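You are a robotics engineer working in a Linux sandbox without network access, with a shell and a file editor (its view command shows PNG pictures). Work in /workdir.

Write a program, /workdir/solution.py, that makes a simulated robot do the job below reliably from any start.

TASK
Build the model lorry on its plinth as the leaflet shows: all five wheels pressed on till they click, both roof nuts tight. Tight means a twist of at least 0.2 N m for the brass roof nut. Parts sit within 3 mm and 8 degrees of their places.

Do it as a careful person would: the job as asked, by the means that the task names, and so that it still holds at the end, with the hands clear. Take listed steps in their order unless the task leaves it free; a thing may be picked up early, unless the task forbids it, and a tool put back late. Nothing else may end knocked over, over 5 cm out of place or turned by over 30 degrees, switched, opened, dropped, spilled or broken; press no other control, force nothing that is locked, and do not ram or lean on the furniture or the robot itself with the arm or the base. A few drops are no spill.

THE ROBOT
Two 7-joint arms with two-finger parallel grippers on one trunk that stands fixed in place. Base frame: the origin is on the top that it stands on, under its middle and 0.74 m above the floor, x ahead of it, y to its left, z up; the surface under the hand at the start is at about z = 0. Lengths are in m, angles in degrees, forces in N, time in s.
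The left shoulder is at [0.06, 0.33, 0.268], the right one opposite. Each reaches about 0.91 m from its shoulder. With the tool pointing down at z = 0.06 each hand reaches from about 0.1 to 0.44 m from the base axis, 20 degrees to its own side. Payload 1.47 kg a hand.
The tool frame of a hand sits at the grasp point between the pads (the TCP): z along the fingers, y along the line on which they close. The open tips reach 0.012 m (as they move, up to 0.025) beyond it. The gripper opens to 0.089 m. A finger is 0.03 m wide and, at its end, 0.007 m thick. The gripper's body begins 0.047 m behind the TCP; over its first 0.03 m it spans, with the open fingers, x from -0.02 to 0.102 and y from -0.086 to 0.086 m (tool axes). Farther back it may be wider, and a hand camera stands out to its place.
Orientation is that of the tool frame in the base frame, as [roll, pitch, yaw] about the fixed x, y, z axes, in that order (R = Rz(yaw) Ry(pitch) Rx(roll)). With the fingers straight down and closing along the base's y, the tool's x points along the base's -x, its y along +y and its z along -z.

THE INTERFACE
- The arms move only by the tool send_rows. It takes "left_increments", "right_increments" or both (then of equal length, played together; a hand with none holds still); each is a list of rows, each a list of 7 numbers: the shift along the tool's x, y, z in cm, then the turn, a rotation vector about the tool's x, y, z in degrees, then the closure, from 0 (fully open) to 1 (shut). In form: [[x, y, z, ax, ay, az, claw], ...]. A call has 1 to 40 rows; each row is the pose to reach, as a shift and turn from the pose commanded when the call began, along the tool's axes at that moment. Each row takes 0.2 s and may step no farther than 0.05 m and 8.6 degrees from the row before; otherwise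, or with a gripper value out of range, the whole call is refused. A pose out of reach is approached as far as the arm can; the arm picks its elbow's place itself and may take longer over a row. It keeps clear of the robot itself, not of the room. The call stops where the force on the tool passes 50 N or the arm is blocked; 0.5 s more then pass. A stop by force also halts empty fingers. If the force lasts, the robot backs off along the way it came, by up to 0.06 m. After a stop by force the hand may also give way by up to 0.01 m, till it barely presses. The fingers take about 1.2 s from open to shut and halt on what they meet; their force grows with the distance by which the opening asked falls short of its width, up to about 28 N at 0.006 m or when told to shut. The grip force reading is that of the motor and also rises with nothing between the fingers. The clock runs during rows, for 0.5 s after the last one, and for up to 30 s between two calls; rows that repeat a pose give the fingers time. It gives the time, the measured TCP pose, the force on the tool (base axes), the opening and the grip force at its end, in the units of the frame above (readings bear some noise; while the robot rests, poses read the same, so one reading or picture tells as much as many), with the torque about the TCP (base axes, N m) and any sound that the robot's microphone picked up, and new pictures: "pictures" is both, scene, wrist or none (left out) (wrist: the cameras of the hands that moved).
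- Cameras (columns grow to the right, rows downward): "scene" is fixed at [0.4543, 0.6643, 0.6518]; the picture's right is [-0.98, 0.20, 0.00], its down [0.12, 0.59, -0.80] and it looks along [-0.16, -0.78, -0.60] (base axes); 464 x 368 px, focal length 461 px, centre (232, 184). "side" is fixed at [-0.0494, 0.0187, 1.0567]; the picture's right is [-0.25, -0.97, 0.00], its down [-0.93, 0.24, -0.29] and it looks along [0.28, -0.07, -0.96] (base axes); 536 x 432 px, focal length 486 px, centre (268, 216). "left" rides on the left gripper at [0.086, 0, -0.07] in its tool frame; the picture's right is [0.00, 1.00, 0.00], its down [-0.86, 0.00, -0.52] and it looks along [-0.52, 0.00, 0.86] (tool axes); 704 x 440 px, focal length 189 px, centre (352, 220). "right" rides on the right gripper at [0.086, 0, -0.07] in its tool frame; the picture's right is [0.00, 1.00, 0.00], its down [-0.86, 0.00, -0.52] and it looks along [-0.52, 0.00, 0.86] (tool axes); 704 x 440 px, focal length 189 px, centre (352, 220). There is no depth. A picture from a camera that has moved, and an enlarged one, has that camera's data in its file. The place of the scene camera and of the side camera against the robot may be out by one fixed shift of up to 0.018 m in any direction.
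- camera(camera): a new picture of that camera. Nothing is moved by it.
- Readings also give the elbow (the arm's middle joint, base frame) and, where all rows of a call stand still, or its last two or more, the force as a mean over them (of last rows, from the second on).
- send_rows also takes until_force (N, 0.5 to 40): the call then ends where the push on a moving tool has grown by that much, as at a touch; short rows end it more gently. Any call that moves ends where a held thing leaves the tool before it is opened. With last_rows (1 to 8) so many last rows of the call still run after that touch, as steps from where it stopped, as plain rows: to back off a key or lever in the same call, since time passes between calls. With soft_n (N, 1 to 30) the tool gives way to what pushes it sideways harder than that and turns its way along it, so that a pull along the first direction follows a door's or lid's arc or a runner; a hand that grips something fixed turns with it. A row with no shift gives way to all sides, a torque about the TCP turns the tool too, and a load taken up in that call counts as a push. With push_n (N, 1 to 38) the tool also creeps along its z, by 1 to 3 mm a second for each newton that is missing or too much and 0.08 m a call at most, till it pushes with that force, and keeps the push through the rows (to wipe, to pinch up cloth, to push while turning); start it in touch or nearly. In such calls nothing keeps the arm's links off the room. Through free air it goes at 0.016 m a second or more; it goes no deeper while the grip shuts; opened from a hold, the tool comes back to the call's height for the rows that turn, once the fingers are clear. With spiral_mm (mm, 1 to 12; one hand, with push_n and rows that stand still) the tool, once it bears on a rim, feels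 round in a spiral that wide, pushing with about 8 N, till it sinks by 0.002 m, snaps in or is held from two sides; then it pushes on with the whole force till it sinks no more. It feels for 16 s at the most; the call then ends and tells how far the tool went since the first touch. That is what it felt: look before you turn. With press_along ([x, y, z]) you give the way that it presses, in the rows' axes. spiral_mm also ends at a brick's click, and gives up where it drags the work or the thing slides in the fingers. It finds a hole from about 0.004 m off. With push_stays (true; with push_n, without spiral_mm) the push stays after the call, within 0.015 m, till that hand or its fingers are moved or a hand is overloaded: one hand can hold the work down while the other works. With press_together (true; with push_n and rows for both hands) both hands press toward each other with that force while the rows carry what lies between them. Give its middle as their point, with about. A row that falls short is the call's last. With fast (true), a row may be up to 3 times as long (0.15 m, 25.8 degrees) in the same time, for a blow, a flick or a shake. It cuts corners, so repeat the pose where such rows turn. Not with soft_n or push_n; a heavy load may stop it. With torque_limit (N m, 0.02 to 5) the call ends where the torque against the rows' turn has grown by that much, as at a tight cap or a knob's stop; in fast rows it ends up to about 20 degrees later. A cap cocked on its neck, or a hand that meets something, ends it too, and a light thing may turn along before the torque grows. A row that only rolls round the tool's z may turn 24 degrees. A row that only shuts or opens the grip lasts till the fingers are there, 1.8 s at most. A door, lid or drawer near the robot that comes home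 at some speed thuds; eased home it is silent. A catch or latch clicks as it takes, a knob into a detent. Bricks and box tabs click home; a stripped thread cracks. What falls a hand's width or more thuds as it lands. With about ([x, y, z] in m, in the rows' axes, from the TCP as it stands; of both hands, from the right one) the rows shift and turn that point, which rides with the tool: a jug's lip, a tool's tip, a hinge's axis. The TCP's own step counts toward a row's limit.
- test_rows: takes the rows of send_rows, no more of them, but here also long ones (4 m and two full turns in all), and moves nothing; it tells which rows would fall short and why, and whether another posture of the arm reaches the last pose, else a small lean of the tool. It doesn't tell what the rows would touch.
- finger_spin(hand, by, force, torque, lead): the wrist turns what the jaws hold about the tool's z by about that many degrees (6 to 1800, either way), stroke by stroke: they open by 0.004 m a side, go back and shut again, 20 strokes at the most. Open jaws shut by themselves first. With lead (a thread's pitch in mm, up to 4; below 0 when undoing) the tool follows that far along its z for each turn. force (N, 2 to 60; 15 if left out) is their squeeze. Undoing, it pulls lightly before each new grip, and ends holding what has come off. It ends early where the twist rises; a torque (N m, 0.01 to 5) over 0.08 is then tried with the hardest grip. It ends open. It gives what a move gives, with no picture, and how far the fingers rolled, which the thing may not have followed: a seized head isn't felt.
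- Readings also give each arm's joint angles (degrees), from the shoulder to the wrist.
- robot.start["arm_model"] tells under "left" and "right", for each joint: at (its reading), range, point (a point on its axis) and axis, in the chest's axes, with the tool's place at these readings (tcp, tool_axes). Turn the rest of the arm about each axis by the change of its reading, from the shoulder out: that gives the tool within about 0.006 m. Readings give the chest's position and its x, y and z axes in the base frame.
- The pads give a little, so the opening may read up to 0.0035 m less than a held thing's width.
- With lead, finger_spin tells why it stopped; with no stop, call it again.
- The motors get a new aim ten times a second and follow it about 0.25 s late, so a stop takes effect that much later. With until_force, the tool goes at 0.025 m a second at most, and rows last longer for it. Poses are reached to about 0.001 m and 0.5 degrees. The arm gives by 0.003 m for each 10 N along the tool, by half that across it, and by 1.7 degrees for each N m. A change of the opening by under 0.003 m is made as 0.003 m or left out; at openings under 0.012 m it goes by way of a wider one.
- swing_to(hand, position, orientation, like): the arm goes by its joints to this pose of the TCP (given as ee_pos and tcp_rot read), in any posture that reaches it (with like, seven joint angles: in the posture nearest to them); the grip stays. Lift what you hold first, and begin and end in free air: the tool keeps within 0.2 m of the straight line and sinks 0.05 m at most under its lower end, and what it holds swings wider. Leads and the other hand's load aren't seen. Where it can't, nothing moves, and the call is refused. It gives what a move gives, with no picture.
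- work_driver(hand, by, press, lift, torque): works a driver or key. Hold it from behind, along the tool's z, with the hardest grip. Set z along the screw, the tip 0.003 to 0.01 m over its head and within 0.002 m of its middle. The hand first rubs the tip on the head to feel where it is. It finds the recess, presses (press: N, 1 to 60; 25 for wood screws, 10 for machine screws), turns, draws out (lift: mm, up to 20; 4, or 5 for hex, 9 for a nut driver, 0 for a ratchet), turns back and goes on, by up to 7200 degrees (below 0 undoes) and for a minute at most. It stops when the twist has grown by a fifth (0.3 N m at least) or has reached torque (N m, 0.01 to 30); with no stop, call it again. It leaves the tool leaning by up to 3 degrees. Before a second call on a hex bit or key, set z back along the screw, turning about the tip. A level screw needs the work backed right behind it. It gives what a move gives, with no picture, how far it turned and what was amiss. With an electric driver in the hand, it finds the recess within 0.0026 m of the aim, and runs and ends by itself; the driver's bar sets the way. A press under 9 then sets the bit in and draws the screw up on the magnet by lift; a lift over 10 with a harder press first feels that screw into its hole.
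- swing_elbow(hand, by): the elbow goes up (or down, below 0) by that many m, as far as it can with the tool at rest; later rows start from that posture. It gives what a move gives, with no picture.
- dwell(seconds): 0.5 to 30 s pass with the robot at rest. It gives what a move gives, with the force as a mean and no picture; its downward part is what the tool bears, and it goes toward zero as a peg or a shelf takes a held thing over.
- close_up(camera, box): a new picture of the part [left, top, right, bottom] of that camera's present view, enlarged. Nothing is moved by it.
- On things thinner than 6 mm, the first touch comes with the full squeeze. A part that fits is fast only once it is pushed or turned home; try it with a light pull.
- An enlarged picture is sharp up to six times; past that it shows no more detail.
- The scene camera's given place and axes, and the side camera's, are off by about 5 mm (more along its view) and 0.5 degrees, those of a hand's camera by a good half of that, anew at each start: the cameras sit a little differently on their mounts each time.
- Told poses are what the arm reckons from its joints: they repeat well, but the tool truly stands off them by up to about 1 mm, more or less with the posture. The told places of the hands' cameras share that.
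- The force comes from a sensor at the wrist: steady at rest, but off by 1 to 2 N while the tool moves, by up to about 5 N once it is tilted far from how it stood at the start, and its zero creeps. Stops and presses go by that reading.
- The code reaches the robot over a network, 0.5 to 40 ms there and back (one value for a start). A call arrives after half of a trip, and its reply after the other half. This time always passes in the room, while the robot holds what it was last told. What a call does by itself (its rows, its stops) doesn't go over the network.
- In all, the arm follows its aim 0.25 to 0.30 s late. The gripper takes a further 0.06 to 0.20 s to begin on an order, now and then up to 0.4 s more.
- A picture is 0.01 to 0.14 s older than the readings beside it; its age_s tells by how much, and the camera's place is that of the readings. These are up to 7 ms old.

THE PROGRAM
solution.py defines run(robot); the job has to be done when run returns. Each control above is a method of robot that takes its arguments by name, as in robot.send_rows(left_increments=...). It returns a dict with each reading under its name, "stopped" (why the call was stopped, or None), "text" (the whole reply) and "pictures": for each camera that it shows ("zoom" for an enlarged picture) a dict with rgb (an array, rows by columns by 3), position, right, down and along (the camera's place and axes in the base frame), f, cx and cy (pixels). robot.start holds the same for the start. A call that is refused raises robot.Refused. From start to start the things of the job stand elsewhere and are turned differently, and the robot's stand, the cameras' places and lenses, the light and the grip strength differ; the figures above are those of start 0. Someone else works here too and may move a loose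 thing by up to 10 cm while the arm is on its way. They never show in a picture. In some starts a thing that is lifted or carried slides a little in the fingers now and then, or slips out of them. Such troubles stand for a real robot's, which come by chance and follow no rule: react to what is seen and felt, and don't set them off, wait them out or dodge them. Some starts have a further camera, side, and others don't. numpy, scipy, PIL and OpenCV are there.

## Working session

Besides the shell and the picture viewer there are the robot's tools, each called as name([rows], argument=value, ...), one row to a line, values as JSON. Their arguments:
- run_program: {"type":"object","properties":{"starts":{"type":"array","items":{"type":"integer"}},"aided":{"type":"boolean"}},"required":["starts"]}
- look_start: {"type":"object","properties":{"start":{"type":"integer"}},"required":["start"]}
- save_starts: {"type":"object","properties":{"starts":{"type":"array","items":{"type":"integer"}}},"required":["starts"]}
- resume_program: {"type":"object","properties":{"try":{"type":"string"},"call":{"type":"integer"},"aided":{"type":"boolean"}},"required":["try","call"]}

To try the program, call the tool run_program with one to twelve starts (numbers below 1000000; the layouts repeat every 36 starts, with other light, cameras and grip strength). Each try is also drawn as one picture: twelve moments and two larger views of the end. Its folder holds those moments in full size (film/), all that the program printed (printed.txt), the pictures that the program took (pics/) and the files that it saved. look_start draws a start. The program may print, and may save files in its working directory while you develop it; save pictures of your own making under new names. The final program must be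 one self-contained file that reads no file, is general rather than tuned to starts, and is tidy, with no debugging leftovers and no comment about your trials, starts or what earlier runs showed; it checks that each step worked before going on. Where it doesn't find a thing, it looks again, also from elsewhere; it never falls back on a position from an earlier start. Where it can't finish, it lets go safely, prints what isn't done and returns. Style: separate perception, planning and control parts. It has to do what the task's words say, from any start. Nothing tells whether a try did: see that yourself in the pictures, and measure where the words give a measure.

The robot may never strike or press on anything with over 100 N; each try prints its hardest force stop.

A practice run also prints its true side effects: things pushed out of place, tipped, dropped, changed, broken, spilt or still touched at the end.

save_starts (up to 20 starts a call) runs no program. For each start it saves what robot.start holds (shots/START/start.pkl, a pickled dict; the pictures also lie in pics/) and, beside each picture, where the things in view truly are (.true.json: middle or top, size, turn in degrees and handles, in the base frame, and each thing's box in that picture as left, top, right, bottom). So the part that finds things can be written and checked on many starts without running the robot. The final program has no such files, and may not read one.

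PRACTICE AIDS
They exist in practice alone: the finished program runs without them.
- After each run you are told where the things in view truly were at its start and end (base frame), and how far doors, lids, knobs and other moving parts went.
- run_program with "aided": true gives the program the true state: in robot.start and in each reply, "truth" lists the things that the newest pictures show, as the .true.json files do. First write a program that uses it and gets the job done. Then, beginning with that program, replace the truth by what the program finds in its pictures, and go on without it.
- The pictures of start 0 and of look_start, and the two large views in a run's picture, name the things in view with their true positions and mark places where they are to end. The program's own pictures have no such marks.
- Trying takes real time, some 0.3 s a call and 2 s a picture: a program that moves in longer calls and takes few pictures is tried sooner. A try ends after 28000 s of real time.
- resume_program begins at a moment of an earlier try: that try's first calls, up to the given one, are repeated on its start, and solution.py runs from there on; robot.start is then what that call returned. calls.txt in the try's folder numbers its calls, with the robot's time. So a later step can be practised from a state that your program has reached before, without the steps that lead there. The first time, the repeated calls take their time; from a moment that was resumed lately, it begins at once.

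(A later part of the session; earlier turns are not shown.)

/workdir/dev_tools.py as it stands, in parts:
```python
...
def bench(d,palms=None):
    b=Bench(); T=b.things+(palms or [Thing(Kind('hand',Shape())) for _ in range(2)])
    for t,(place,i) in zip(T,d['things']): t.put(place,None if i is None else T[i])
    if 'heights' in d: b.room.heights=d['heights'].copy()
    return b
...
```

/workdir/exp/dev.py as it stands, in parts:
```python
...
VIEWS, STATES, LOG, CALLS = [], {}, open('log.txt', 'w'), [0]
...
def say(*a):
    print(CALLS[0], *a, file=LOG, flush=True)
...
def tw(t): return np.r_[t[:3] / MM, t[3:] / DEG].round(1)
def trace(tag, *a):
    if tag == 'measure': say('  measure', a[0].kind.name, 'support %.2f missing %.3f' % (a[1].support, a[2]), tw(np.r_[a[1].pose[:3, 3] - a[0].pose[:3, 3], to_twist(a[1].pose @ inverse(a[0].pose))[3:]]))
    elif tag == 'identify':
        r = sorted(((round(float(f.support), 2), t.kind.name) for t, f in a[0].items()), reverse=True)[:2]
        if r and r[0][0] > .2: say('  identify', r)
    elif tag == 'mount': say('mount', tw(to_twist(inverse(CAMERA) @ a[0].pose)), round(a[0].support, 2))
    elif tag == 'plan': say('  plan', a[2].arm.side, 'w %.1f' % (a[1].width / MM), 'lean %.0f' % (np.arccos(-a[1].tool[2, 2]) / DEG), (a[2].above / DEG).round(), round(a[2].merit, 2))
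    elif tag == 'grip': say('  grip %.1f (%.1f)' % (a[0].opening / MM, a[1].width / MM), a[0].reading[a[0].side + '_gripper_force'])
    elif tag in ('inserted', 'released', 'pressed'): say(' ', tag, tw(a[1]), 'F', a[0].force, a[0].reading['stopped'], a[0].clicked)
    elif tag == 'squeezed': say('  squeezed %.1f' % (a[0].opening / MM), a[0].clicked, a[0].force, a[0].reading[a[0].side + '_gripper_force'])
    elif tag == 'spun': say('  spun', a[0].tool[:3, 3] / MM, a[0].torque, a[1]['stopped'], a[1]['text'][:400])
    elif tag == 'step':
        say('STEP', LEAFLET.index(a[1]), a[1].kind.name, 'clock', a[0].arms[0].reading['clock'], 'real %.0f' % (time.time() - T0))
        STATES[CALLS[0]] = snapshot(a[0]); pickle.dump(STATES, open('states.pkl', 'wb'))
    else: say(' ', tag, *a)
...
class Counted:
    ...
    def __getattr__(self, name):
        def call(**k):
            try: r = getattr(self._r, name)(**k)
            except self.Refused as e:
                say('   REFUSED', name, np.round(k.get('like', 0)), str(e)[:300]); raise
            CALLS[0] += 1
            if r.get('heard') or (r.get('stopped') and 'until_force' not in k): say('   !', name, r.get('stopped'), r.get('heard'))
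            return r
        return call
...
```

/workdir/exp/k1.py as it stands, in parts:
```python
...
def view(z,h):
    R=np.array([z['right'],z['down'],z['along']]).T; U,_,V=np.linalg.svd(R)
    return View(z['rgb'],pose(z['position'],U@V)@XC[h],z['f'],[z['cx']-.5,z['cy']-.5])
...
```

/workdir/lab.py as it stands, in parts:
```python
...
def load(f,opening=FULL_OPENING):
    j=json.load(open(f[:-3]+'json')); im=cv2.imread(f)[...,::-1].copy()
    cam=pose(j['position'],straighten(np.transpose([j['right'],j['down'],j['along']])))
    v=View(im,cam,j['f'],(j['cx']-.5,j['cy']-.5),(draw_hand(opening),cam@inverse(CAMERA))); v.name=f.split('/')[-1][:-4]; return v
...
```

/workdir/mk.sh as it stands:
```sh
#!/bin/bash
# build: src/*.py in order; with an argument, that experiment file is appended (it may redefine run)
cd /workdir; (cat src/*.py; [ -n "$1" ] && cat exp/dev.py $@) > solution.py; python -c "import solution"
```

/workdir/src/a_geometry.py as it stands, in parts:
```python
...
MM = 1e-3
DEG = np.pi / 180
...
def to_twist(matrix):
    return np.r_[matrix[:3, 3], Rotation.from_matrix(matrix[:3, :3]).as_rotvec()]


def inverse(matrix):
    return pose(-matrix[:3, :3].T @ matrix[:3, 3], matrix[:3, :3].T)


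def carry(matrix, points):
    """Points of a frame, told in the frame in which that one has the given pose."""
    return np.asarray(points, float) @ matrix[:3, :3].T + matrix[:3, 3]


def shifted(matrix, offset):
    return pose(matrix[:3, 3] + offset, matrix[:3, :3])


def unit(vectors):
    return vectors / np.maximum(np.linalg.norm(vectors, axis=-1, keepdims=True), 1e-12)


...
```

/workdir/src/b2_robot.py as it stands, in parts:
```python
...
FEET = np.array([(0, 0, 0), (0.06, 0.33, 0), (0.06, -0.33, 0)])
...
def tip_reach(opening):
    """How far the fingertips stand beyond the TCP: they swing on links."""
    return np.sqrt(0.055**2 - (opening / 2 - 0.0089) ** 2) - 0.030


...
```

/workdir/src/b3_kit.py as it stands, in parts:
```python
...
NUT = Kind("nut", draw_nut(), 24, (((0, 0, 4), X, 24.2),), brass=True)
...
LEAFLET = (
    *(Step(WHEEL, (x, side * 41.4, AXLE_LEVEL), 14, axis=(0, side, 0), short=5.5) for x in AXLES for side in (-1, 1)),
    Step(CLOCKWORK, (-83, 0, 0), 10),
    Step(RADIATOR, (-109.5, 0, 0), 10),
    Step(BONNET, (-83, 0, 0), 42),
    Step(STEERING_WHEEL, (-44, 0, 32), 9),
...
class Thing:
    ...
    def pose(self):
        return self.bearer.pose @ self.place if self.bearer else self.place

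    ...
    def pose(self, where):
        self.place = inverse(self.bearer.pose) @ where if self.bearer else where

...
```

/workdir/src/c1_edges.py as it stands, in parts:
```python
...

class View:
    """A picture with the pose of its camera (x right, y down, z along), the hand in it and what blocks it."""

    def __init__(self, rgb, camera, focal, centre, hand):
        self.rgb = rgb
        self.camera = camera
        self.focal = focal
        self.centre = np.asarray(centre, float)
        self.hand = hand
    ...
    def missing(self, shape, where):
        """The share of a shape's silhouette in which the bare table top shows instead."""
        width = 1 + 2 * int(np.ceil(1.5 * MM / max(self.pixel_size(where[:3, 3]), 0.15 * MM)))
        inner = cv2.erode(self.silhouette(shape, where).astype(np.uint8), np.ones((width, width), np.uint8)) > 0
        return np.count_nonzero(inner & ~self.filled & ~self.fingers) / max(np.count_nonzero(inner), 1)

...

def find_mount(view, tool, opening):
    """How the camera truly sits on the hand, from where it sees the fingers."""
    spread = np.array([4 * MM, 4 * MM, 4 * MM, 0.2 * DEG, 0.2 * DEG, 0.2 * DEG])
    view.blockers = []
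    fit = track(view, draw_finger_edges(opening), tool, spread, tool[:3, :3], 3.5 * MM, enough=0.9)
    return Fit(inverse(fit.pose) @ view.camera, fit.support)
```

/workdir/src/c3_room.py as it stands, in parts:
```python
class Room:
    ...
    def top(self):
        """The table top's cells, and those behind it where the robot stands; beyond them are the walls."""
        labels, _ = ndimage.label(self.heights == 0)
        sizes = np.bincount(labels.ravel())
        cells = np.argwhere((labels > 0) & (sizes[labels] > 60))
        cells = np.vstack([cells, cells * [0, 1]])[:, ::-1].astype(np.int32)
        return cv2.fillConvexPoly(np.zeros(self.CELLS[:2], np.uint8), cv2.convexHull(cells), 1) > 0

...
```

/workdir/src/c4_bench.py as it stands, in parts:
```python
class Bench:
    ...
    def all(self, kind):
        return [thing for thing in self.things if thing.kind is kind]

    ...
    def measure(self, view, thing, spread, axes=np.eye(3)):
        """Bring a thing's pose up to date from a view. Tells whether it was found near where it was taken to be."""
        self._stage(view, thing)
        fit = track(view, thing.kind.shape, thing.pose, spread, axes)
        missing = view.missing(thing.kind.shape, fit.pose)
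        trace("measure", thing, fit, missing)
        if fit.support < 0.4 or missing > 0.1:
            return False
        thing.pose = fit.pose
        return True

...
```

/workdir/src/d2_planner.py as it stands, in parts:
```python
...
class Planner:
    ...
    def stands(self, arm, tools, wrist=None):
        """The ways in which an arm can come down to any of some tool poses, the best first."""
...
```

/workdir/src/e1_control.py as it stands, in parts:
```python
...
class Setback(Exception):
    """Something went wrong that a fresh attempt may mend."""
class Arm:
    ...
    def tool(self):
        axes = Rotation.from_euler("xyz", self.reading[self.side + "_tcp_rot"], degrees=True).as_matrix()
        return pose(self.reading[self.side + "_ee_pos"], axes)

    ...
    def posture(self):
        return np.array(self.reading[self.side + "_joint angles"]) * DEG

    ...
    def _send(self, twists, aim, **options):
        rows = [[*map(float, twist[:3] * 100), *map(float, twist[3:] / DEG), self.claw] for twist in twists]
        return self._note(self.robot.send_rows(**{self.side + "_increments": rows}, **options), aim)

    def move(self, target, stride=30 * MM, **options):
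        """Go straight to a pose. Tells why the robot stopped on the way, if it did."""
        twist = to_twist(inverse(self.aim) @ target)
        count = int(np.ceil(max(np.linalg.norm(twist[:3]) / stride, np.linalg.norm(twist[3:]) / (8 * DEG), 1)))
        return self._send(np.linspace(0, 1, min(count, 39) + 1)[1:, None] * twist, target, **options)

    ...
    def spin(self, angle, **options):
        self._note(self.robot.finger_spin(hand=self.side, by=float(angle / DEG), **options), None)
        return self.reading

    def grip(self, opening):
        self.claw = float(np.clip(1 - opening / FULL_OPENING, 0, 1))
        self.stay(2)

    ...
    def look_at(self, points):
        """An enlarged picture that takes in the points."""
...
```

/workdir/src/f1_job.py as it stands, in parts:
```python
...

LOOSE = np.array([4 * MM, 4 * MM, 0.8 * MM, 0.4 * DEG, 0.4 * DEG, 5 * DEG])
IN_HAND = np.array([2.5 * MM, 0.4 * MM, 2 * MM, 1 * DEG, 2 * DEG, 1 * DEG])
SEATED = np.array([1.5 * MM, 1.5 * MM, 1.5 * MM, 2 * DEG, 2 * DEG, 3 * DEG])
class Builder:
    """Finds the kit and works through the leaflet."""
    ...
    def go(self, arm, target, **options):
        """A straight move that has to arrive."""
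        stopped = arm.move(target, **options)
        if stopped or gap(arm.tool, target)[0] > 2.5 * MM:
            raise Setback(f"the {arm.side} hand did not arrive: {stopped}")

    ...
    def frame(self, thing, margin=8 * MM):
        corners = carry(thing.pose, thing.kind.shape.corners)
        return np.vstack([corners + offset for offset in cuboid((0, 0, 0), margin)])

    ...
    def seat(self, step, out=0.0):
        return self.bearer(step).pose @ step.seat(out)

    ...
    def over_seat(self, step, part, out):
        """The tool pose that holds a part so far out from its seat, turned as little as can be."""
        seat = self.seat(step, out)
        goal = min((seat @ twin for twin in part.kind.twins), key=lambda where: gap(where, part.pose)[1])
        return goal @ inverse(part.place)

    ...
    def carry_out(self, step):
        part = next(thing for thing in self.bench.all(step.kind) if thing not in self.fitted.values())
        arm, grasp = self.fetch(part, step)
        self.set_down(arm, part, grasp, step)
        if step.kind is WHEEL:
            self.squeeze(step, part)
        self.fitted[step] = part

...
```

```bash
cd /workdir; cat runs/024_start0/log.txt | cut -c1-150
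```

```text
232 STEP 7 steering wheel clock 323.0 real 1
232   plan right w 26.0 lean 0 [  15.  -27.   35.  141. -163.  -62.  -81.] 0.88
238   measure steering wheel support 0.53 missing 0.000 [ 0.1  1.6 -1.   0.2  0.1  0. ]
241   grip 25.2 (26.0) 28.1
246   measure steering wheel support 0.62 missing 0.003 [-1.2 -0.1 -2.5  0.2 -2.  -0. ]
246   measure chassis support 0.79 missing 0.000 [ 0.1 -0.5 -0.5  0.2  0.1  0. ]
249   measure steering wheel support 0.52 missing 0.000 [-0.1  0.  -0.1  0.4  0.1 -0. ]
249   measure chassis support 0.69 missing 0.000 [ 0.1 -0.3 -0.1  0.1 -0.2 -0.1]
251   inserted [-0.1 -0.2  6.8 -0.1 -0.1  0.2] F [ 0.  -0.2 -0.1] stopped in row 5 (right hand): the force on the tool changed by as much as was asked
252   pressed [-0.3 -0.1  6.9 -0.1 -0.   0.2] F [-0.1  0.   0. ] stopped in row 7 (right hand): the force on the tool changed by as much as was asked;
253   pressed [-0.1 -0.7 -1.3 -0.3  0.1 -0.3] F [-3.   0.2  1.2] stopped in row 17 (right hand): the force on the tool changed by as much as was asked
254   pressed [-0.5 -0.5 -2.5 -0.1  0.2  0.1] F [-9.9 -5.  23.4] None False
257   measure chassis support 0.75 missing 0.000 [ 0.3  0.3  0.4 -0.  -0.   0. ]
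257   measure steering wheel support 0.60 missing 0.000 [-1.2 -0.4  0.9  1.5 -1.9 -0. ]
257   released [-0.4 -1.7 -1.6  2.1  1.   0.1] F [ 0.  -0.3 -0.6] None False
257 STEP 8 seat clock 360.0 real 89
257   plan right w 38.0 lean 0 [71. 31.  0. 78.  0. 71. -4.] 2.0
264   measure seat support 0.48 missing 0.000 [ 1.3  1.6  0.6  0.2 -0.1 -0.4]
267   grip 38.0 (38.0) 28.3
271   measure seat support 0.64 missing 0.050 [ 0.6 -1.7  1.5 -3.7 -1.2  0. ]
271   measure chassis support 0.82 missing 0.000 [ 0.3  0.1  0.7 -0.  -0.1 -0. ]
274   measure seat support 0.65 missing 0.000 [-0.1  0.1 -0.4 -0.7 -0.2 -0.1]
274   measure chassis support 0.72 missing 0.000 [-0.3 -0.2 -0.5 -0.1 -0.  -0.1]
276   inserted [ 0.7 -0.4 10.9 -0.1 -0.  -0. ] F [ 0.5 -1.2 -0.3] stopped in row 4 (right hand): the force on the tool changed by as much as was asked
279   measure chassis support 0.76 missing 0.000 [0.1 0.1 0.3 0.  0.  0. ]
279   measure seat support 0.43 missing 0.000 [ 0.7 -2.1 -0.4  0.3 -0.6 -0.9]
279   released [ 2.9 -0.3 10.5  0.5  0.1 -0.9] F [ 0.2 -0.3 -0.5] None False
279 STEP 9 load bed clock 390.8 real 149
279   plan right w 56.9 lean 0 [-22. -15.   0. 136.   0.  59.  -0.] 2.0
284   measure load bed support 0.84 missing 0.000 [-1.3  0.9 -0.4  0.2  0.  -0.1]
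287   grip 56.9 (56.9) 27.8
291   measure load bed support 0.84 missing 0.000 [ 0.3 -0.9  0.2  0.1 -0.2  0. ]
291   measure chassis support 0.69 missing 0.000 [ 0.1  0.1  0.  -0.  -0.   0. ]
294   measure load bed support 0.81 missing 0.000 [ 0.  -0.   0.1 -0.  -0.1 -0.1]
294   measure chassis support 0.71 missing 0.000 [-0.2  0.1  0.2  0.   0.  -0.1]
296   inserted [-0.5  0.2 -0.2 -0.1  0.1  0.2] F [ 0.  -0.2  0.1] stopped in row 8 (right hand): the force on the tool changed by as much as was asked
299   measure chassis support 0.72 missing 0.000 [ 0.  -0.1 -0.1 -0.1 -0.1  0.2]
299   measure load bed support 0.71 missing 0.000 [ 0.5 -0.2  0.2  0.2 -0.5 -0.2]
299   released [-0.2  0.6 -0.   0.4  0.1 -0. ] F [ 0.3 -0.2 -0.7] None False
299 STEP 10 tailboard clock 420.7 real 216
299   plan right w 6.6 lean 0 [  0. -34.   0. 150.  -0.  63.  97.] 1.69
304   measure tailboard support 0.72 missing 0.000 [-1.6 -1.6  0.1 -0.1 -0.4 -0.2]
307   grip 6.8 (6.6) 27.4
311   measure tailboard support 0.82 missing 0.000 [-0.1 -0.1  0.5  0.  -0.5 -0.1]
311   measure chassis support 0.89 missing 0.005 [0.6 0.4 0.2 0.2 0.  0. ]
311   measure load bed support 0.87 missing 0.011 [-0.5  0.2 -0.4 -0.   0.6 -0. ]
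314   measure tailboard support 0.75 missing 0.000 [ 0.  -0.   0.2 -0.3  0.6  0.1]
314   measure chassis support 0.86 missing 0.000 [-0.6 -0.4 -0.1 -0.   0.2  0. ]
314   measure load bed support 0.75 missing 0.000 [-0.5 -0.1 -0.5 -0.3  0.6 -0.1]
316   inserted [ 0.4 -0.2  1.2  0.2  0.   0. ] F [ 0.2  0.1 -0.3] stopped in row 8 (right hand): the force on the tool changed by as much as was asked
319   measure chassis support 0.87 missing 0.000 [ 0.1  0.2 -0.4 -0.1 -0.1  0. ]
319   measure tailboard support 0.81 missing 0.000 [ 0.1  0.  -0.1 -0.5 -0.6  0.1]
319   released [ 0.5 -0.2  1.1 -0.4 -0.4  0.1] F [ 0.2  0.1 -0.7] None False
319 STEP 11 sideboard clock 446.7 real 269
319   plan right w 1.5 lean 0 [ 56. -24. -40. 138. 163. -62. -57.] 1.03
326   measure sideboard support 0.71 missing 0.000 [-2.  -1.  -0.1  0.1 -0.5 -0.2]
329   grip 1.6 (1.5) 23.9
333   measure sideboard support 0.69 missing 0.000 [ 0.2 -0.6  0.2 -0.7 -0.6 -0. ]
333   measure chassis support 0.75 missing 0.000 [-0.5 -0.6  0.1  0.1  0.1 -0.1]
333   measure load bed support 0.86 missing 0.000 [ 0.9  0.6  0.1  0.3 -1.2  0.1]
336   measure sideboard support 0.71 missing 0.000 [-0.5  0.6 -1.4 -0.5  0.4  0.1]
336   measure chassis support 0.88 missing 0.000 [-0.3  0.2 -0.  -0.   0.   0.1]
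336   measure load bed support 0.83 missing 0.000 [-0.3 -0.6  0.6 -0.3  0.6  0. ]
338   inserted [ 0.7 -0.1 -0.7 -0.  -0.2  0. ] F [0.5 0.1 0. ] stopped in row 8 (right hand): the force on the tool changed by as much as was asked; t
341   measure chassis support 0.71 missing 0.001 [ 0.   0.1 -0.1 -0.1  0.  -0.1]
341   measure sideboard support 0.78 missing 0.000 [-0.3  0.5 -0.3  1.1  0.5 -0.1]
341   released [ 0.1 -0.2 -1.  -0.2  1.  -0.1] F [ 0.3  0.1 -0.7] None False
341 STEP 12 sideboard clock 476.4 real 327
341   plan right w 1.5 lean 0 [  1. -43.   0. 156.  -0.  67. -82.] 1.29
348   measure sideboard support 0.75 missing 0.000 [-1.7 -1.3  0.1  0.  -0.2 -0.1]
351   grip 1.6 (1.5) 23.7
355   measure sideboard support 0.71 missing 0.000 [-0.1  0.7  1.6 -0.2 -0.   0.1]
355   measure chassis support 0.81 missing 0.000 [ 0.4  0.5  0.3  0.1  0.2 -0.1]
355   measure load bed support 0.83 missing 0.000 [ 0.2 -0.9 -0.8  0.3 -0.2  0.4]
358   measure sideboard support 0.65 missing 0.000 [ 0.2 -0.1  0.6 -0.7 -0.2  0.3]
358   measure chassis support 0.85 missing 0.000 [-0.1  0.2  0.   0.  -0.  -0. ]
358   measure load bed support 0.79 missing 0.000 [ 0.3 -0.4  0.2 -0.2 -0.1  0. ]
360   inserted [ 0.  -0.2  3.2 -0.2 -0.1 -0. ] F [ 0.4  0.3 -0.3] stopped in row 7 (right hand): the force on the tool changed by as much as was asked
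363   measure chassis support 0.86 missing 0.000 [ 0.3 -0.3  0.1  0.1  0.   0. ]
363   measure sideboard support 0.71 missing 0.000 [-0.3  0.3 -1.5  0.6 -0.2 -0.6]
363   released [-0.3 -0.4  1.7  0.2  0.4 -0.6] F [ 0.1  0.1 -0.6] None False
363 STEP 13 roof clock 506.5 real 385
363   plan right w 56.0 lean 0 [-11.  11.   0. 106.   0.  63.  94.] 1.3
369   measure roof support 0.84 missing 0.000 [-0.7  0.4  0.1 -0.3 -0.1  0. ]
372   grip 56.0 (56.0) 27.5
377   measure roof support 0.74 missing 0.000 [ 0.2  0.2  0.2  0.1  0.  -0. ]
377   measure chassis support 0.73 missing 0.000 [ 0.5 -0.1 -0.5 -0.  -0.2  0.1]
380   measure roof support 0.68 missing 0.000 [ 0.1 -0.   0.1  0.  -0.1  0. ]
380   measure chassis support 0.72 missing 0.000 [-0.2 -0.2  0.4  0.   0.1  0. ]
382   inserted [ 0.2 -0.3  0.8  0.  -0.1  0.2] F [ 0.2 -0.4 -0.3] stopped in row 9 (right hand): the force on the tool changed by as much as was asked
385   measure chassis support 0.69 missing 0.001 [-0.3  0.2 -0.2  0.2 -0.4 -0.1]
385   measure roof support 0.70 missing 0.000 [ 0.8  0.3  0.3 -0.   0.3 -0.1]
385   released [ 1.  -0.2  1.   0.1  0.2  0.1] F [ 0.1  0.1 -0.6] None False
385 STEP 14 nut clock 538.7 real 447
385   plan right w 24.2 lean 0 [-41. -37.   0. 153.  -0.  65. -11.] 1.56
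390   measure nut support 0.50 missing 0.000 [-0.5  1.1 -0.8 -0.1 -0.   0. ]
393   grip 24.8 (24.2) 27.8
397   measure nut support 0.59 missing 0.000 [-0.9 -1.  -1.4  0.3  0.   0. ]
397   measure chassis support 0.60 missing 0.000 [ 0.   0.   0.1 -0.1  0.4  0. ]
400   measure nut support 0.58 missing 0.000 [-0.1 -0.  -0.1 -0.3  0.3 -0. ]
400   measure chassis support 0.61 missing 0.000 [ 0.  -0.3  0.2  0.  -0.1 -0.1]
402   inserted [-0.4  0.6  8.  -0.1  0.1 -0.2] F [ 0.  -0.2  0. ] stopped in row 5 (right hand): the force on the tool changed by as much as was asked
403    ! finger_spin the grip shut on nothing None
403   spun [304.8 -96.4 158. ] [0.   0.03 0.  ] the grip shut on nothing clock: 585.9
left_ee_pos: [0.4294, 0.3303, 0.8147]
left_tcp_rot: [-110.3, 2.4, -91.1]
left_wrist_force: [-0.4, 0.4, -0.3]
left_mean force: [-0.41, 0.33, -0.31]
left_ft_torque: [-0.02, -0.05, -0.08]
left_grip_width: 0.0504
left_gripper_force: 0.1
left_joint angles: [1.9, -29.8, -0.9, 79.6, -1.1, 60.4, -92.1]
left_elbow: [-0.04, 0.3341, 0.5482]
right_ee_pos: [0.3048, -0.0964, 0.158]
right_tcp_rot: [
404    ! finger_spin the jaws are shut, and hold nothing None
404   spun [304.8 -96.4 158. ] [0.   0.02 0.  ] the jaws are shut, and hold nothing clock: 588.0
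left_ee_pos: [0.4294, 0.3303, 0.8147]
left_tcp_rot: [-110.3, 2.4, -91.1]
left_wrist_force: [-0.4, 0.3, -0.3]
left_mean force: [-0.41, 0.33, -0.29]
left_ft_torque: [-0.02, -0.05, -0.07]
left_grip_width: 0.0504
left_gripper_force: 0.1
left_joint angles: [1.9, -29.8, -0.9, 79.6, -1.1, 60.4, -92.1]
left_elbow: [-0.04, 0.3341, 0.5482]
right_ee_pos: [0.3048, -0.0964, 0.158]
right_tcp_rot: [
405    ! finger_spin the jaws are shut, and hold nothing None
405   spun [304.8 -96.4 158. ] [0.01 0.01 0.  ] the jaws are shut, and hold nothing clock: 590.0
left_ee_pos: [0.4294, 0.3303, 0.8147]
left_tcp_rot: [-110.3, 2.4, -91.1]
left_wrist_force: [-0.5, 0.3, -0.2]
left_mean force: [-0.43, 0.33, -0.28]
left_ft_torque: [-0.02, -0.04, -0.07]
left_grip_width: 0.0504
left_gripper_force: 0.1
left_joint angles: [1.9, -29.8, -0.9, 79.6, -1.1, 60.4, -92.1]
left_elbow: [-0.04, 0.3341, 0.5482]
right_ee_pos: [0.3048, -0.0964, 0.158]
right_tcp_rot: [
408   measure chassis support 0.50 missing 0.001 [-3.9 -1.5  0.   0.2 -0.1  0.3]
408   measure nut support 0.14 missing 0.423 [-1.4 -0.   0.9 -0.4 -0.6 -0. ]
408   released [-2.2  0.2  4.1  0.1  0.2 -5. ] F [ 0.5 -0.5 -0.6] None False
408 STEP 15 nut clock 592.8 real 559
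408 Traceback (most recent call last):
  File "solution.py", line 1649, in run
    try: (main if 'main' in globals() else Builder.build)(b)
         ~~~~~~~~~~~~~~~~~~~~~~~~~~~~~~~~~~~~~~~~~~~~~~~~^^^
  File "solution.py", line 1657, in main
    b.build()
    ~~~~~~~^^
  File "solution.py", line 1574, in build
    self.carry_out(step)
    ~~~~~~~~~~~~~~^^^^^^
  File "solution.py", line 1562, in carry_out
    arm, grasp = self.fetch(part, step)
                 ~~~~~~~~~~^^^^^^^^^^^^
  File "solution.py", line 1437, in fetch
    raise Setback(f"no way to bring the {part.kind.name}")
<run_path>.Setback: no way to bring the nut

408 END real 560 fitted 15
```

```bash
cd /workdir && python -m exp.show 024_start0 249 257 274 279 400 408; tail -9 runs/024_start0/calls.txt
```

```text
400 561.1 s close_up
401 562.8 s send_rows
402 564.3 s send_rows
403 585.9 s finger_spin
404 588.0 s finger_spin
405 590.0 s finger_spin
406 591.4 s send_rows
407 592.8 s send_rows
408 592.8 s close_up
```

View /workdir/v/m.png

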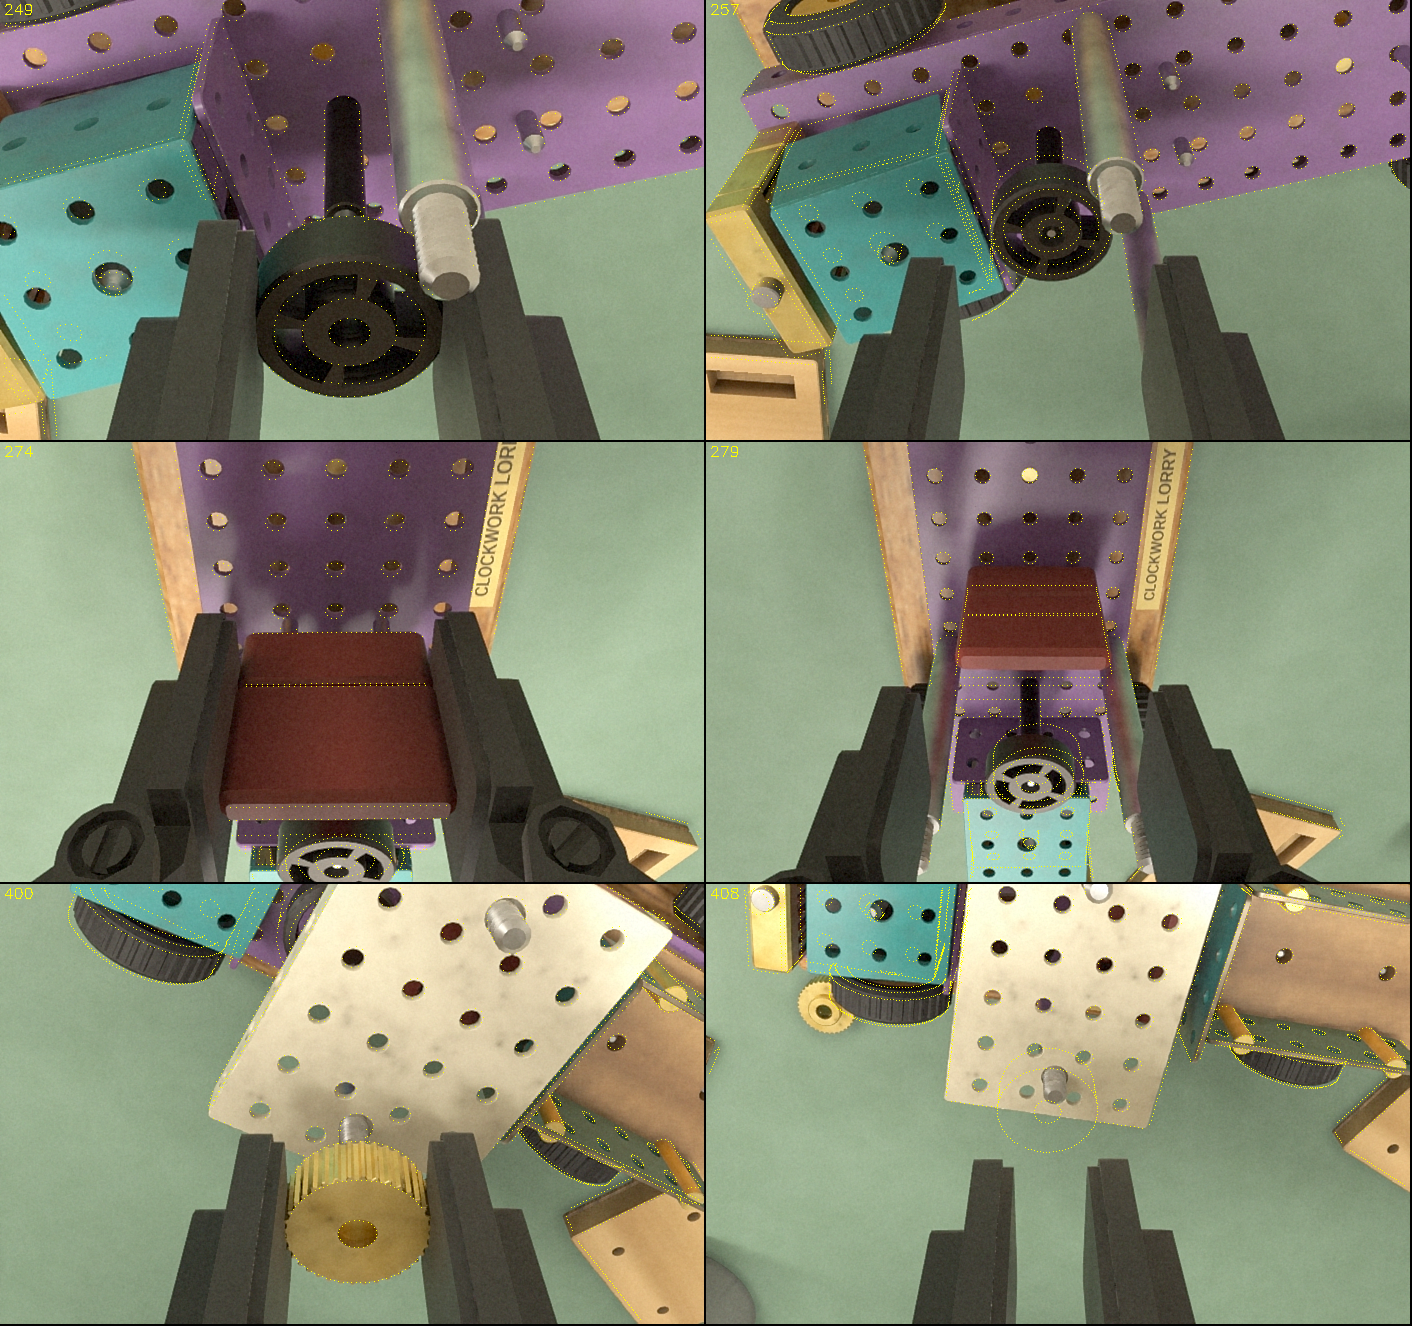

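```bash
cd /workdir && cat exp/dims.py; sed -n 1,30p exp/d4.py; python - <<'EOF'
import json,glob
for f in ['shots/0/pics/000_side.true.json']:
    for t in json.load(open(f))['things']: print(t)
EOF
python -m exp.show 024_start0 238 246 264 271 390 397
```

```text
import sys; sys.path.insert(0,'/workdir')
from off import *
import pickle
exec(open('/workdir/src/a_geometry.py').read()); exec(open('/workdir/src/c1_edges.py').read())
def V(p,T): return View(p.im[...,::-1],T,p.f,p.c)
def fitdims(build,par,views,T0=None,dof=(),reach=(6,4,3,2.5,2.5),free=None):
    names=[k for k in par if free is None or k in free]; x=np.array([par[k] for k in names],float); x0=x.copy()
    T=np.eye(4) if T0 is None else T0
    mk=lambda x:build(**{**par,**dict(zip(names,x))})
    for w in reach:
        sh=mk(x); shs=[mk(x+1e-4*e) for e in np.eye(len(x))]; O=[];S=[];J=[]
        for v in views:
            eye=carry(inverse(T),v.camera[:3,3]); P,_=sh.outline(eye)
            pts,px,n=v.edges(sh,T)
            if not len(pts): continue
            d={tuple(p):i for i,p in enumerate(P)}; idx=[d[tuple(p)] for p in pts]
            o,s=v.contrast(px,n,int(w)+1); j=[]
            for s2 in shs:
                Q=s2.outline(eye)[0]
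                j.append(((v.project(carry(T,Q[idx]))-px)*n).sum(1)/1e-4 if len(Q)==len(P) else np.zeros(len(px)))
            for k in dof: j.append(((v.project(carry(T@from_twist(np.eye(6)[k]*1e-6),pts))-px)*n).sum(1)/1e-3)
            O.append(o);S.append(s);J.append(np.array(j).T)
        O,S,J=map(np.concatenate,(O,S,J)); st=np.zeros(J.shape[1]); ix=np.arange(len(J))
        for sg in np.geomspace(w*.6,max(.8,w*.25),8):
            vo=S*np.exp(-.5*((O-(J@st)[:,None])/sg)**2); b=vo.argmax(1); W=vo[ix,b]
            A=(J.T*W)@J+np.eye(len(st))*0.5; st=np.linalg.solve(A,(J.T*W)@O[ix,b])
        x=x+st[:len(x)]; t=np.zeros(6); t[list(dof)]=st[len(x):]/1000; T=T@from_twist(t)
    print('  '.join(f'{k}={v:.2f}({s:.2f})' for k,v,s in zip(names,x,np.sqrt(np.diag(np.linalg.inv(A))))),'support',W.mean().round(2),T[:3,3],np.degrees(heading(T)).round(2))
    return mk(x),T
def draw(v,sh,T,s=1.0,crop=True):
    im=(255*(v.rgb[...,::-1]/255.)**.7).astype(np.uint8); _,px,_=v.edges(sh,T)
    im=cv2.resize(im,None,fx=s,fy=s,interpolation=cv2.INTER_CUBIC); px=(px+.5)*s-.5
    for p in px: cv2.circle(im,tuple(np.round(p*16).astype(int)),12,(0,255,0) ,-1,cv2.LINE_AA,4)
    if crop and len(px):
        lo=np.maximum(px.min(0)-20,0).astype(int); hi=(px.max(0)+20).astype(int); im=im[lo[1]:hi[1],lo[0]:hi[0]]
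    return im
import sys; sys.path.insert(0,'/workdir')
from off import *
import pickle
Ts,Xl,C=pickle.load(open('exp/cal5.pkl','rb'))
ps=pics(7)[12:]
O=[0.36,-0.15,0.3]
ims=[rect(ps[i],np.array(O)+[0,dy,0],[1,0,0],[0,0,1],r,(-30,170),3.2,ps[i].T@Xl,gamma=0.5) for i,dy,r in ((6,0.012,(-110,60)),(1,0.012,(-90,90)),(4,0.012,(-90,90)))]
tile(ims,3)
s=pickle.load(open('shots/13/start.pkl','rb'))['pictures']['scene']; a=cv2.resize(s['rgb'][:260,280:,::-1],None,fx=2.5,fy=2.5,interpolation=cv2.INTER_CUBIC)
class Q(Pic):
    def __init__(q,s):
        q.im=np.ascontiguousarray(s['rgb'][...,::-1]); q.T=pose(s['position'],np.array([s['right'],s['down'],s['along']]).T); q.f=s['f']; q.c=np.array([s['cx'],s['cy']])-.5
g=lambda i,c:Q(pickle.load(open(f'shots/{i}/start.pkl','rb'))['pictures'][c])
ims=[rect(g(8,'scene'),[0,0,0],[1,0,0],[0,0,1],(-130,200),(-20,450),1.4,step=50),rect(g(10,'scene'),[0,-0.33,0],[1,0,0],[0,0,1],(-80,250),(-20,450),1.4,step=50),rect(g(19,'scene'),[0,0,0.08],[0,-1,0],[1,0,0],(-150,150),(-200,150),1.4,step=50),rect(g(15,'scene'),[0,0,0.08],[0,-1,0],[1,0,0],(-150,150),(-200,150),1.4,step=50)]
tile(ims,4,'v/m1.png')
a=cv2.imread('v/m.png'); b=cv2.imread('v/m1.png'); tile([a,b],1)
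{'name': 'lorry chassis', 'centre': [0.337, -0.117, 0.067], 'size': [0.256, 0.11, 0.133], 'yaw': -72.0, 'tilt': 0, 'foot_top_z': [0.0, 0.133], 'box': [221, 135, 340, 228]}
{'name': 'small clockwork unit', 'centre': [0.314, 0.139, 0.019], 'size': [0.034, 0.034, 0.037], 'yaw': -55.0, 'tilt': 0, 'foot_top_z': [0.0, 0.037], 'box': [162, 204, 184, 226]}
{'name': 'teal bonnet', 'centre': [0.391, 0.124, 0.016], 'size': [0.039, 0.04, 0.031], 'yaw': 150.0, 'tilt': 0, 'foot_top_z': [0.0, 0.031], 'box': [160, 170, 185, 194]}
{'name': 'brass radiator', 'centre': [0.444, 0.222, 0.021], 'size': [0.011, 0.044, 0.042], 'yaw': 47.0, 'tilt': 0, 'foot_top_z': [0.0, 0.042], 'box': [117, 159, 135, 182]}
{'name': 'red cab seat', 'centre': [0.261, 0.249, 0.02], 'size': [0.024, 0.038, 0.04], 'yaw': 74.0, 'tilt': 0, 'foot_top_z': [0.0, 0.04], 'box': [119, 238, 136, 259]}
{'name': 'cream cab roof', 'centre': [0.573, -0.429, 0.005], 'size': [0.076, 0.056, 0.01], 'yaw': 75.0, 'tilt': 0, 'foot_top_z': [0.0, 0.01], 'box': [362, 55, 394, 77]}
{'name': 'wooden load bed', 'centre': [0.443, -0.483, 0.025], 'size': [0.102, 0.057, 0.05], 'yaw': -22.0, 'tilt': 0, 'foot_top_z': [0.0, 0.05], 'box': [403, 85, 432, 127]}
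{'name': 'teal sideboard', 'centre': [0.284, -0.322, 0.024], 'size': [0.076, 0.007, 0.035], 'yaw': -97.0, 'tilt': 0, 'foot_top_z': [0.006, 0.041], 'box': [357, 173, 392, 182]}
{'name': 'teal sideboard', 'centre': [0.32, -0.326, 0.024], 'size': [0.076, 0.007, 0.035], 'yaw': -97.0, 'tilt': 0, 'foot_top_z': [0.006, 0.041], 'box': [354, 158, 389, 167]}
{'name': 'cream tailboard', 'centre': [0.356, -0.331, 0.024], 'size': [0.051, 0.007, 0.035], 'yaw': -97.0, 'tilt': 0, 'foot_top_z': [0.006, 0.041], 'box': [357, 144, 381, 152]}
{'name': 'lorry wheel', 'centre': [0.136, 0.125, 0.026], 'size': [0.044, 0.044, 0.013], 'yaw': -95.0, 'tilt': 90, 'foot_top_z': [0.003, 0.049], 'box': [184, 285, 205, 295]}
{'name': 'lorry wheel', 'centre': [0.13, 0.049, 0.026], 'size': [0.044, 0.044, 0.013], 'yaw': -95.0, 'tilt': 90, 'foot_top_z': [0.003, 0.049], 'box': [220, 279, 241, 289]}
{'name': 'lorry wheel', 'centre': [0.182, 0.121, 0.026], 'size': [0.044, 0.044, 0.013], 'yaw': -95.0, 'tilt': 90, 'foot_top_z': [0.003, 0.049], 'box': [181, 263, 202, 274]}
{'name': 'lorry wheel', 'centre': [0.175, 0.045, 0.026], 'size': [0.044, 0.044, 0.013], 'yaw': -95.0, 'tilt': 90, 'foot_top_z': [0.003, 0.049], 'box': [217, 258, 238, 268]}
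{'name': 'steering wheel', 'centre': [0.151, -0.14, 0.005], 'size': [0.026, 0.026, 0.009], 'yaw': 17.0, 'tilt': 0, 'foot_top_z': [0.0, 0.009], 'box': [306, 249, 318, 261]}
{'name': 'brass roof nut', 'centre': [0.274, -0.514, 0.007], 'size': [0.025, 0.025, 0.013], 'yaw': -177.0, 'tilt': 0, 'foot_top_z': [0.0, 0.013]}
```

View /workdir/v/m.png

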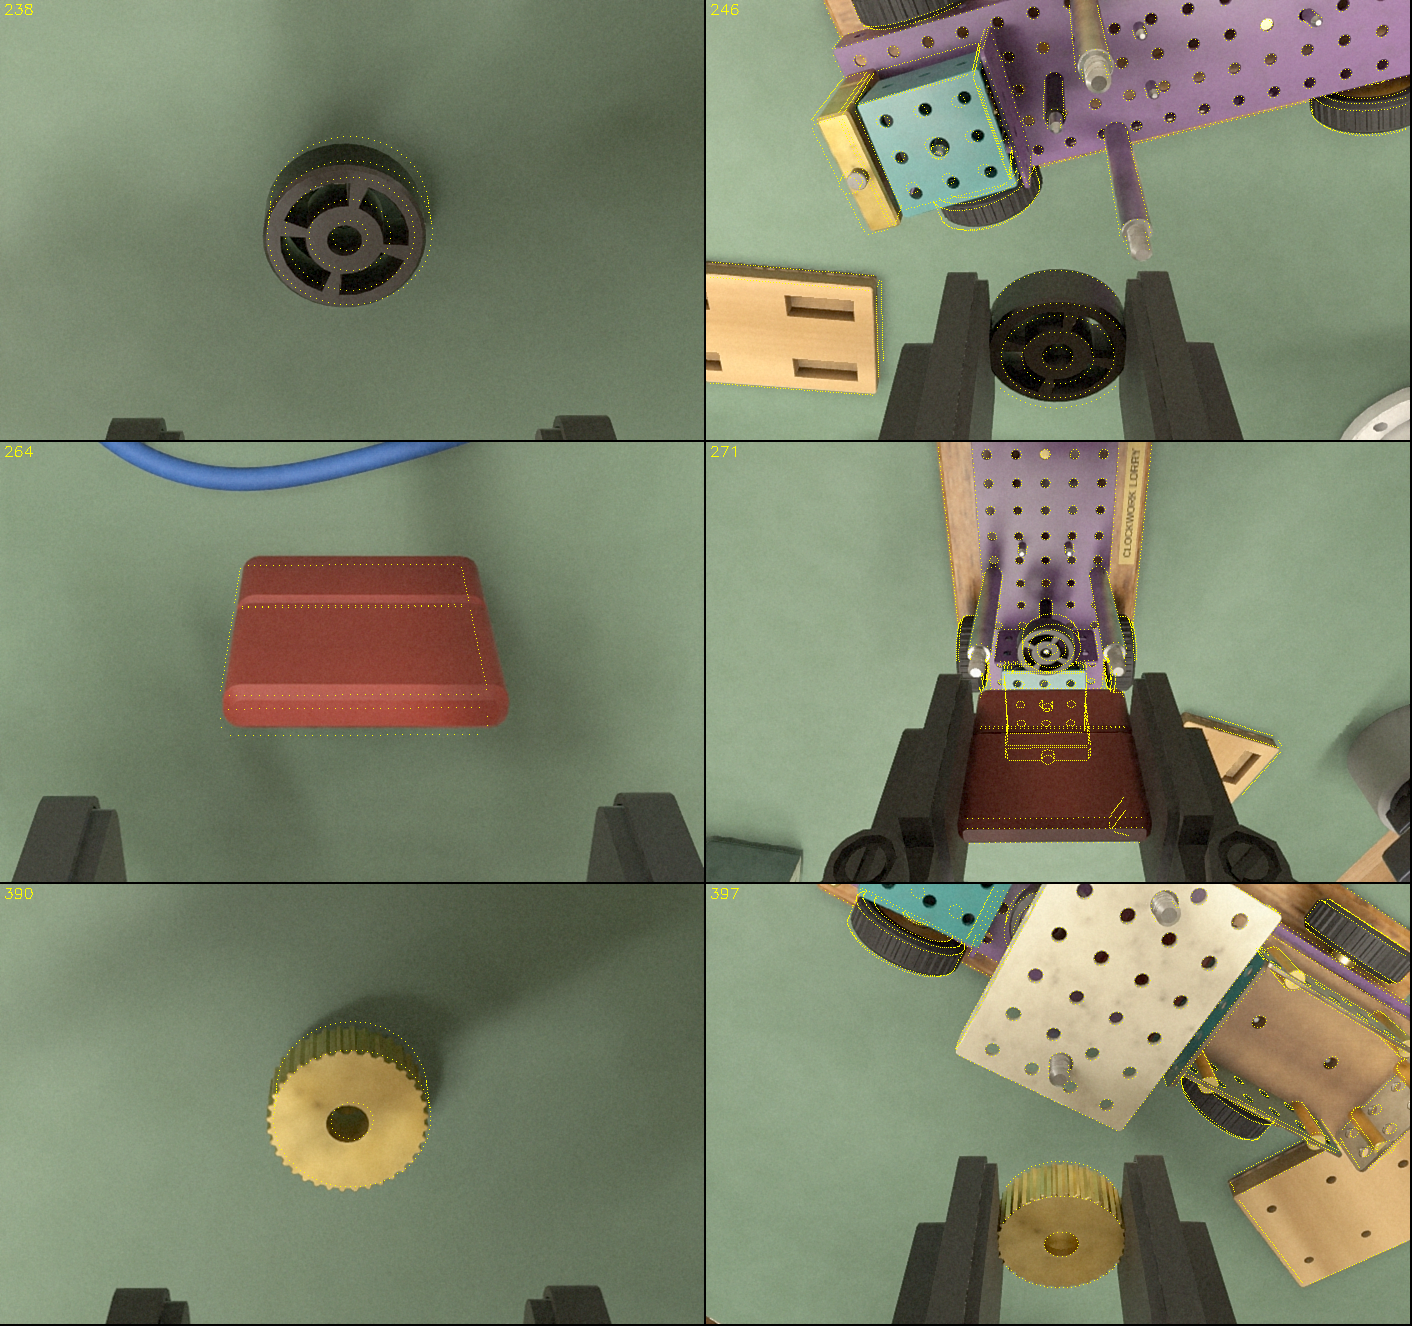

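```bash
cd /workdir && python - <<'EOF'
p='src/c4_bench.py'; s=open(p).read()
s=s.replace("""        missing = view.missing(thing.kind.shape, fit.pose)
""","""        missing = view.missing(thing.kind.shape, fit.pose)
        fit.pose = settle_depth(view, thing.kind.shape, thing.pose, fit.pose, spread, axes)
""")
open(p,'w').write(s)
p='src/c1_edges.py'; s=open(p).read()
s=s.replace("""def find_mount(""","""def settle_depth(view, shape, guess, fitted, spread, axes):
    \"\"\"Slide a fitted pose along the line of sight, where one picture tells little, to agree with the guess.\"\"\"
    middle = carry(fitted, shape.middle)
    sight = middle - view.camera[:3, 3]
    doubt = np.linalg.norm(sight) * EDGE_BIAS / shape.radius
    along, off = unit(sight) @ axes / spread[:3], (middle - carry(guess, shape.middle)) @ axes / spread[:3]
    return shifted(fitted, -unit(sight) * (along @ off) / (along @ along + doubt**-2))


def find_mount(""")
s=s.replace("""class View:""","""EDGE_BIAS = 0.25 * MM


class View:""",1)
open(p,'w').write(s)
p='src/f1_job.py'; s=open(p).read()
s=s.replace("IN_HAND = np.array([2.5 * MM, 0.4 * MM, 2 * MM, 1 * DEG, 2 * DEG, 1 * DEG])","IN_HAND = np.array([0.7 * MM, 0.4 * MM, 3 * MM, 0.5 * DEG, 1.5 * DEG, 0.5 * DEG])")
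s=s.replace("LOOSE = np.array([4 * MM, 4 * MM, 0.8 * MM,","LOOSE = np.array([4 * MM, 4 * MM, 0.6 * MM,")
open(p,'w').write(s)
p='exp/dev.py'; s=open(p).read()
s=s.replace("""to_twist(a[1].pose @ inverse(a[0].pose))[3:]]))""","""to_twist(a[1].pose @ inverse(a[0].pose))[3:]]), versus(a[0].kind, a[1].pose))""")
s=s.replace("def trace(tag, *a):","""TRUTH = [None]
def versus(kind, where):
    m = carry(where, kind.shape.middle); T = TRUTH[0] or []
    T = T['things'] if isinstance(T, dict) else T
    t = min(T, key=lambda t: np.linalg.norm(t['centre'] - m), default=None)
    return 'err %s' % ((m - t['centre']) / MM).round(1) if t and np.linalg.norm(t['centre'] - m) < .012 else ''
def trace(tag, *a):""")
s=s.replace("""            CALLS[0] += 1
""","""            CALLS[0] += 1
            if r.get('truth'): TRUTH[0] = r['truth']
""")
open(p,'w').write(s)
EOF
cat > exp/j3.py <<'EOF'
RESUME=('021_start0',232)
def brief(r): return ' | '.join(l for l in r['text'].split('\n') if not l.startswith(('left_','right_','chest','clock','truth')))[:420]
def st(tag,arm): say(tag,'z %.2f'%(arm.tool[2,3]/MM),'xy',arm.tool[:2,3]/MM,'J7 %.0f'%(arm.posture[6]/DEG),'w %.1f'%(arm.opening/MM),'F',arm.force,'T',arm.torque,brief(arm.reading))
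def press(self,arm,step,part):
    arm.clicked=False
    for force in (10,):
        arm.move(self.over_seat(step,part,-12*MM),stride=1*MM,until_force=force); st('held press',arm)
Builder.press=press
def screw(self,arm,step,part):
    st('touch',arm)
    def roll(angle,**o):
        n=int(abs(angle)/12); tw_=np.outer(np.linspace(0,1,n+1)[1:],[0,0,0,0,0,angle*DEG]); arm._send(tw_,None,**o)
    for k in range(3):
        roll(90,push_n=4); st('roll',arm); self.bench.measure(arm.look_at(self.frame(part,20*MM)),self.chassis,LOOSE)
    z=arm.tool[2,3]; arm.move(shifted(arm.aim,3*MM*Z),stride=.7*MM,until_force=2); st('pull',arm); arm.move(shifted(arm.aim,(z-arm.aim[2,3])*Z),stride=.7*MM,until_force=2); st('back',arm)
    for k in range(4):
        r=arm.spin(900*DEG,lead=1.0,torque=.08,force=15); st('spin',arm); arm.look_at(self.frame(part,20*MM))
        if r['stopped']: break
    arm.grip(0); st('grip',arm)
    for k in range(2):
        roll(48,push_n=12,torque_limit=.3); st('tight',arm); self.bench.measure(arm.look_at(self.frame(part,20*MM)),self.chassis,LOOSE)
    raise Setback('done')
Builder.screw=screw
def main(b):
    n=b.bench.all(NUT); n.sort(key=lambda t:-np.linalg.norm(t.middle-FEET[2])); b.bench.things=[t for t in b.bench.things if t.kind is not NUT]+n
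    step=LEAFLET[7]; b.carry_out(step); arm=b.arms[0]
    arm.grip(0); top=b.seat(step,9*MM); T=pose(top[:3,3]+tip_reach(0)*Z,arm.aim[:3,:3])
    b.go(arm,shifted(T,.008*Z))
    for force in (4,15,25,35):
        if not arm.clicked: arm.move(shifted(T,-.016*Z),stride=1*MM,until_force=force); st('tip press %.1f'%((arm.tool[2,3]-T[2,3])/MM),arm)
    b.go(arm,shifted(T,.04*Z)); b.bench.measure(arm.look_at(b.frame(b.fitted[step],.02)),b.fitted[step],SEATED)
    b.carry_out(LEAFLET[13]); trace('step',b,LEAFLET[14])
    placing=b.planner.placing
    def low_roll(arm,part,grasp,seat,wrist=None):
        S=b.planner.stands(arm,[seat@t@grasp.tool for t in part.kind.twins],wrist); return min((s for s in S if s.above[6]>-160*DEG),key=lambda s:s.above[6])
    b.planner.placing=low_roll
    b.carry_out(LEAFLET[14])
EOF
./mk.sh exp/j3.py
```

```text
(no output)
```

resume_program(try="021_start0", call=232, aided=true)

```text
start 0: the program ran to its end; ended at 586 s after 90 calls; force stops 0; side effects: lorry roof is still touched; lorry nut0 is still touched; picture: runs/025_start0/film.png
truly, at the start (base frame, m): lorry chassis middle [0.337, -0.117, 0.067], turned -72.0 degrees; small clockwork unit middle [0.314, 0.139, 0.019], turned -55.0 degrees; teal bonnet middle [0.391, 0.124, 0.016], turned 150.0 degrees; brass radiator middle [0.444, 0.222, 0.021], turned 47.0 degrees; red cab seat middle [0.261, 0.249, 0.02], turned 74.0 degrees; cream cab roof middle [0.573, -0.429, 0.005], turned 75.0 degrees; wooden load bed middle [0.443, -0.483, 0.025], turned -22.0 degrees; teal sideboard middle [0.284, -0.322, 0.024], turned -97.0 degrees; teal sideboard middle [0.32, -0.326, 0.024], turned -97.0 degrees; cream tailboard middle [0.356, -0.331, 0.024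], turned -97.0 degrees; lorry wheel middle [0.136, 0.125, 0.026], turned -95.0 degrees; lorry wheel middle [0.13, 0.049, 0.026], turned -95.0 degrees; lorry wheel middle [0.182, 0.121, 0.026], turned -95.0 degrees; lorry wheel middle [0.175, 0.045, 0.026], turned -95.0 degrees; steering wheel middle [0.151, -0.14, 0.005], turned 17.0 degrees; brass roof nut middle [0.274, -0.514, 0.007], turned -177.0 degrees
truly, at the end (base frame, m): lorry chassis middle [0.337, -0.118, 0.067], turned -73.0 degrees; small clockwork unit middle [0.312, -0.039, 0.075], turned -73.0 degrees; teal bonnet middle [0.313, -0.038, 0.079], turned 106.0 degrees; brass radiator middle [0.304, -0.012, 0.077], turned -73.0 degrees; red cab seat middle [0.261, 0.249, 0.02], turned 74.0 degrees; cream cab roof middle [0.328, -0.092, 0.119], turned -164.0 degrees; wooden load bed middle [0.443, -0.483, 0.025], turned -22.0 degrees; teal sideboard middle [0.284, -0.322, 0.024], turned -97.0 degrees; teal sideboard middle [0.32, -0.326, 0.024], turned -97.0 degrees; cream tailboard middle [0.356, -0.331, 0.024], turned -97.0 degrees; lorry wheel middle [0.273, -0.05, 0.045], turned -73.0 degrees; lorry wheel middle [0.317, -0.197, 0.045], turned -73.0 degrees; lorry wheel middle [0.352, -0.026, 0.045], turned 107.0 degrees; lorry wheel middle [0.397, -0.172, 0.045], turned 107.0 degrees; steering wheel middle [0.324, -0.076, 0.093], turned 78.0 degrees; brass roof nut middle [0.304, -0.099, 0.13], turned -11.0 degrees
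 in carry_out
    self.set_down(arm, part, grasp, step)
    ~~~~~~~~~~~~~^^^^^^^^^^^^^^^^^^^^^^^^
  File "solution.py", line 1516, in set_down
    self.screw(arm, step, part)
    ~~~~~~~~~~^^^^^^^^^^^^^^^^^
  File "solution.py", line 1695, in screw
    raise Setback('done')
<run_path>.Setback: done

fitted 9
```

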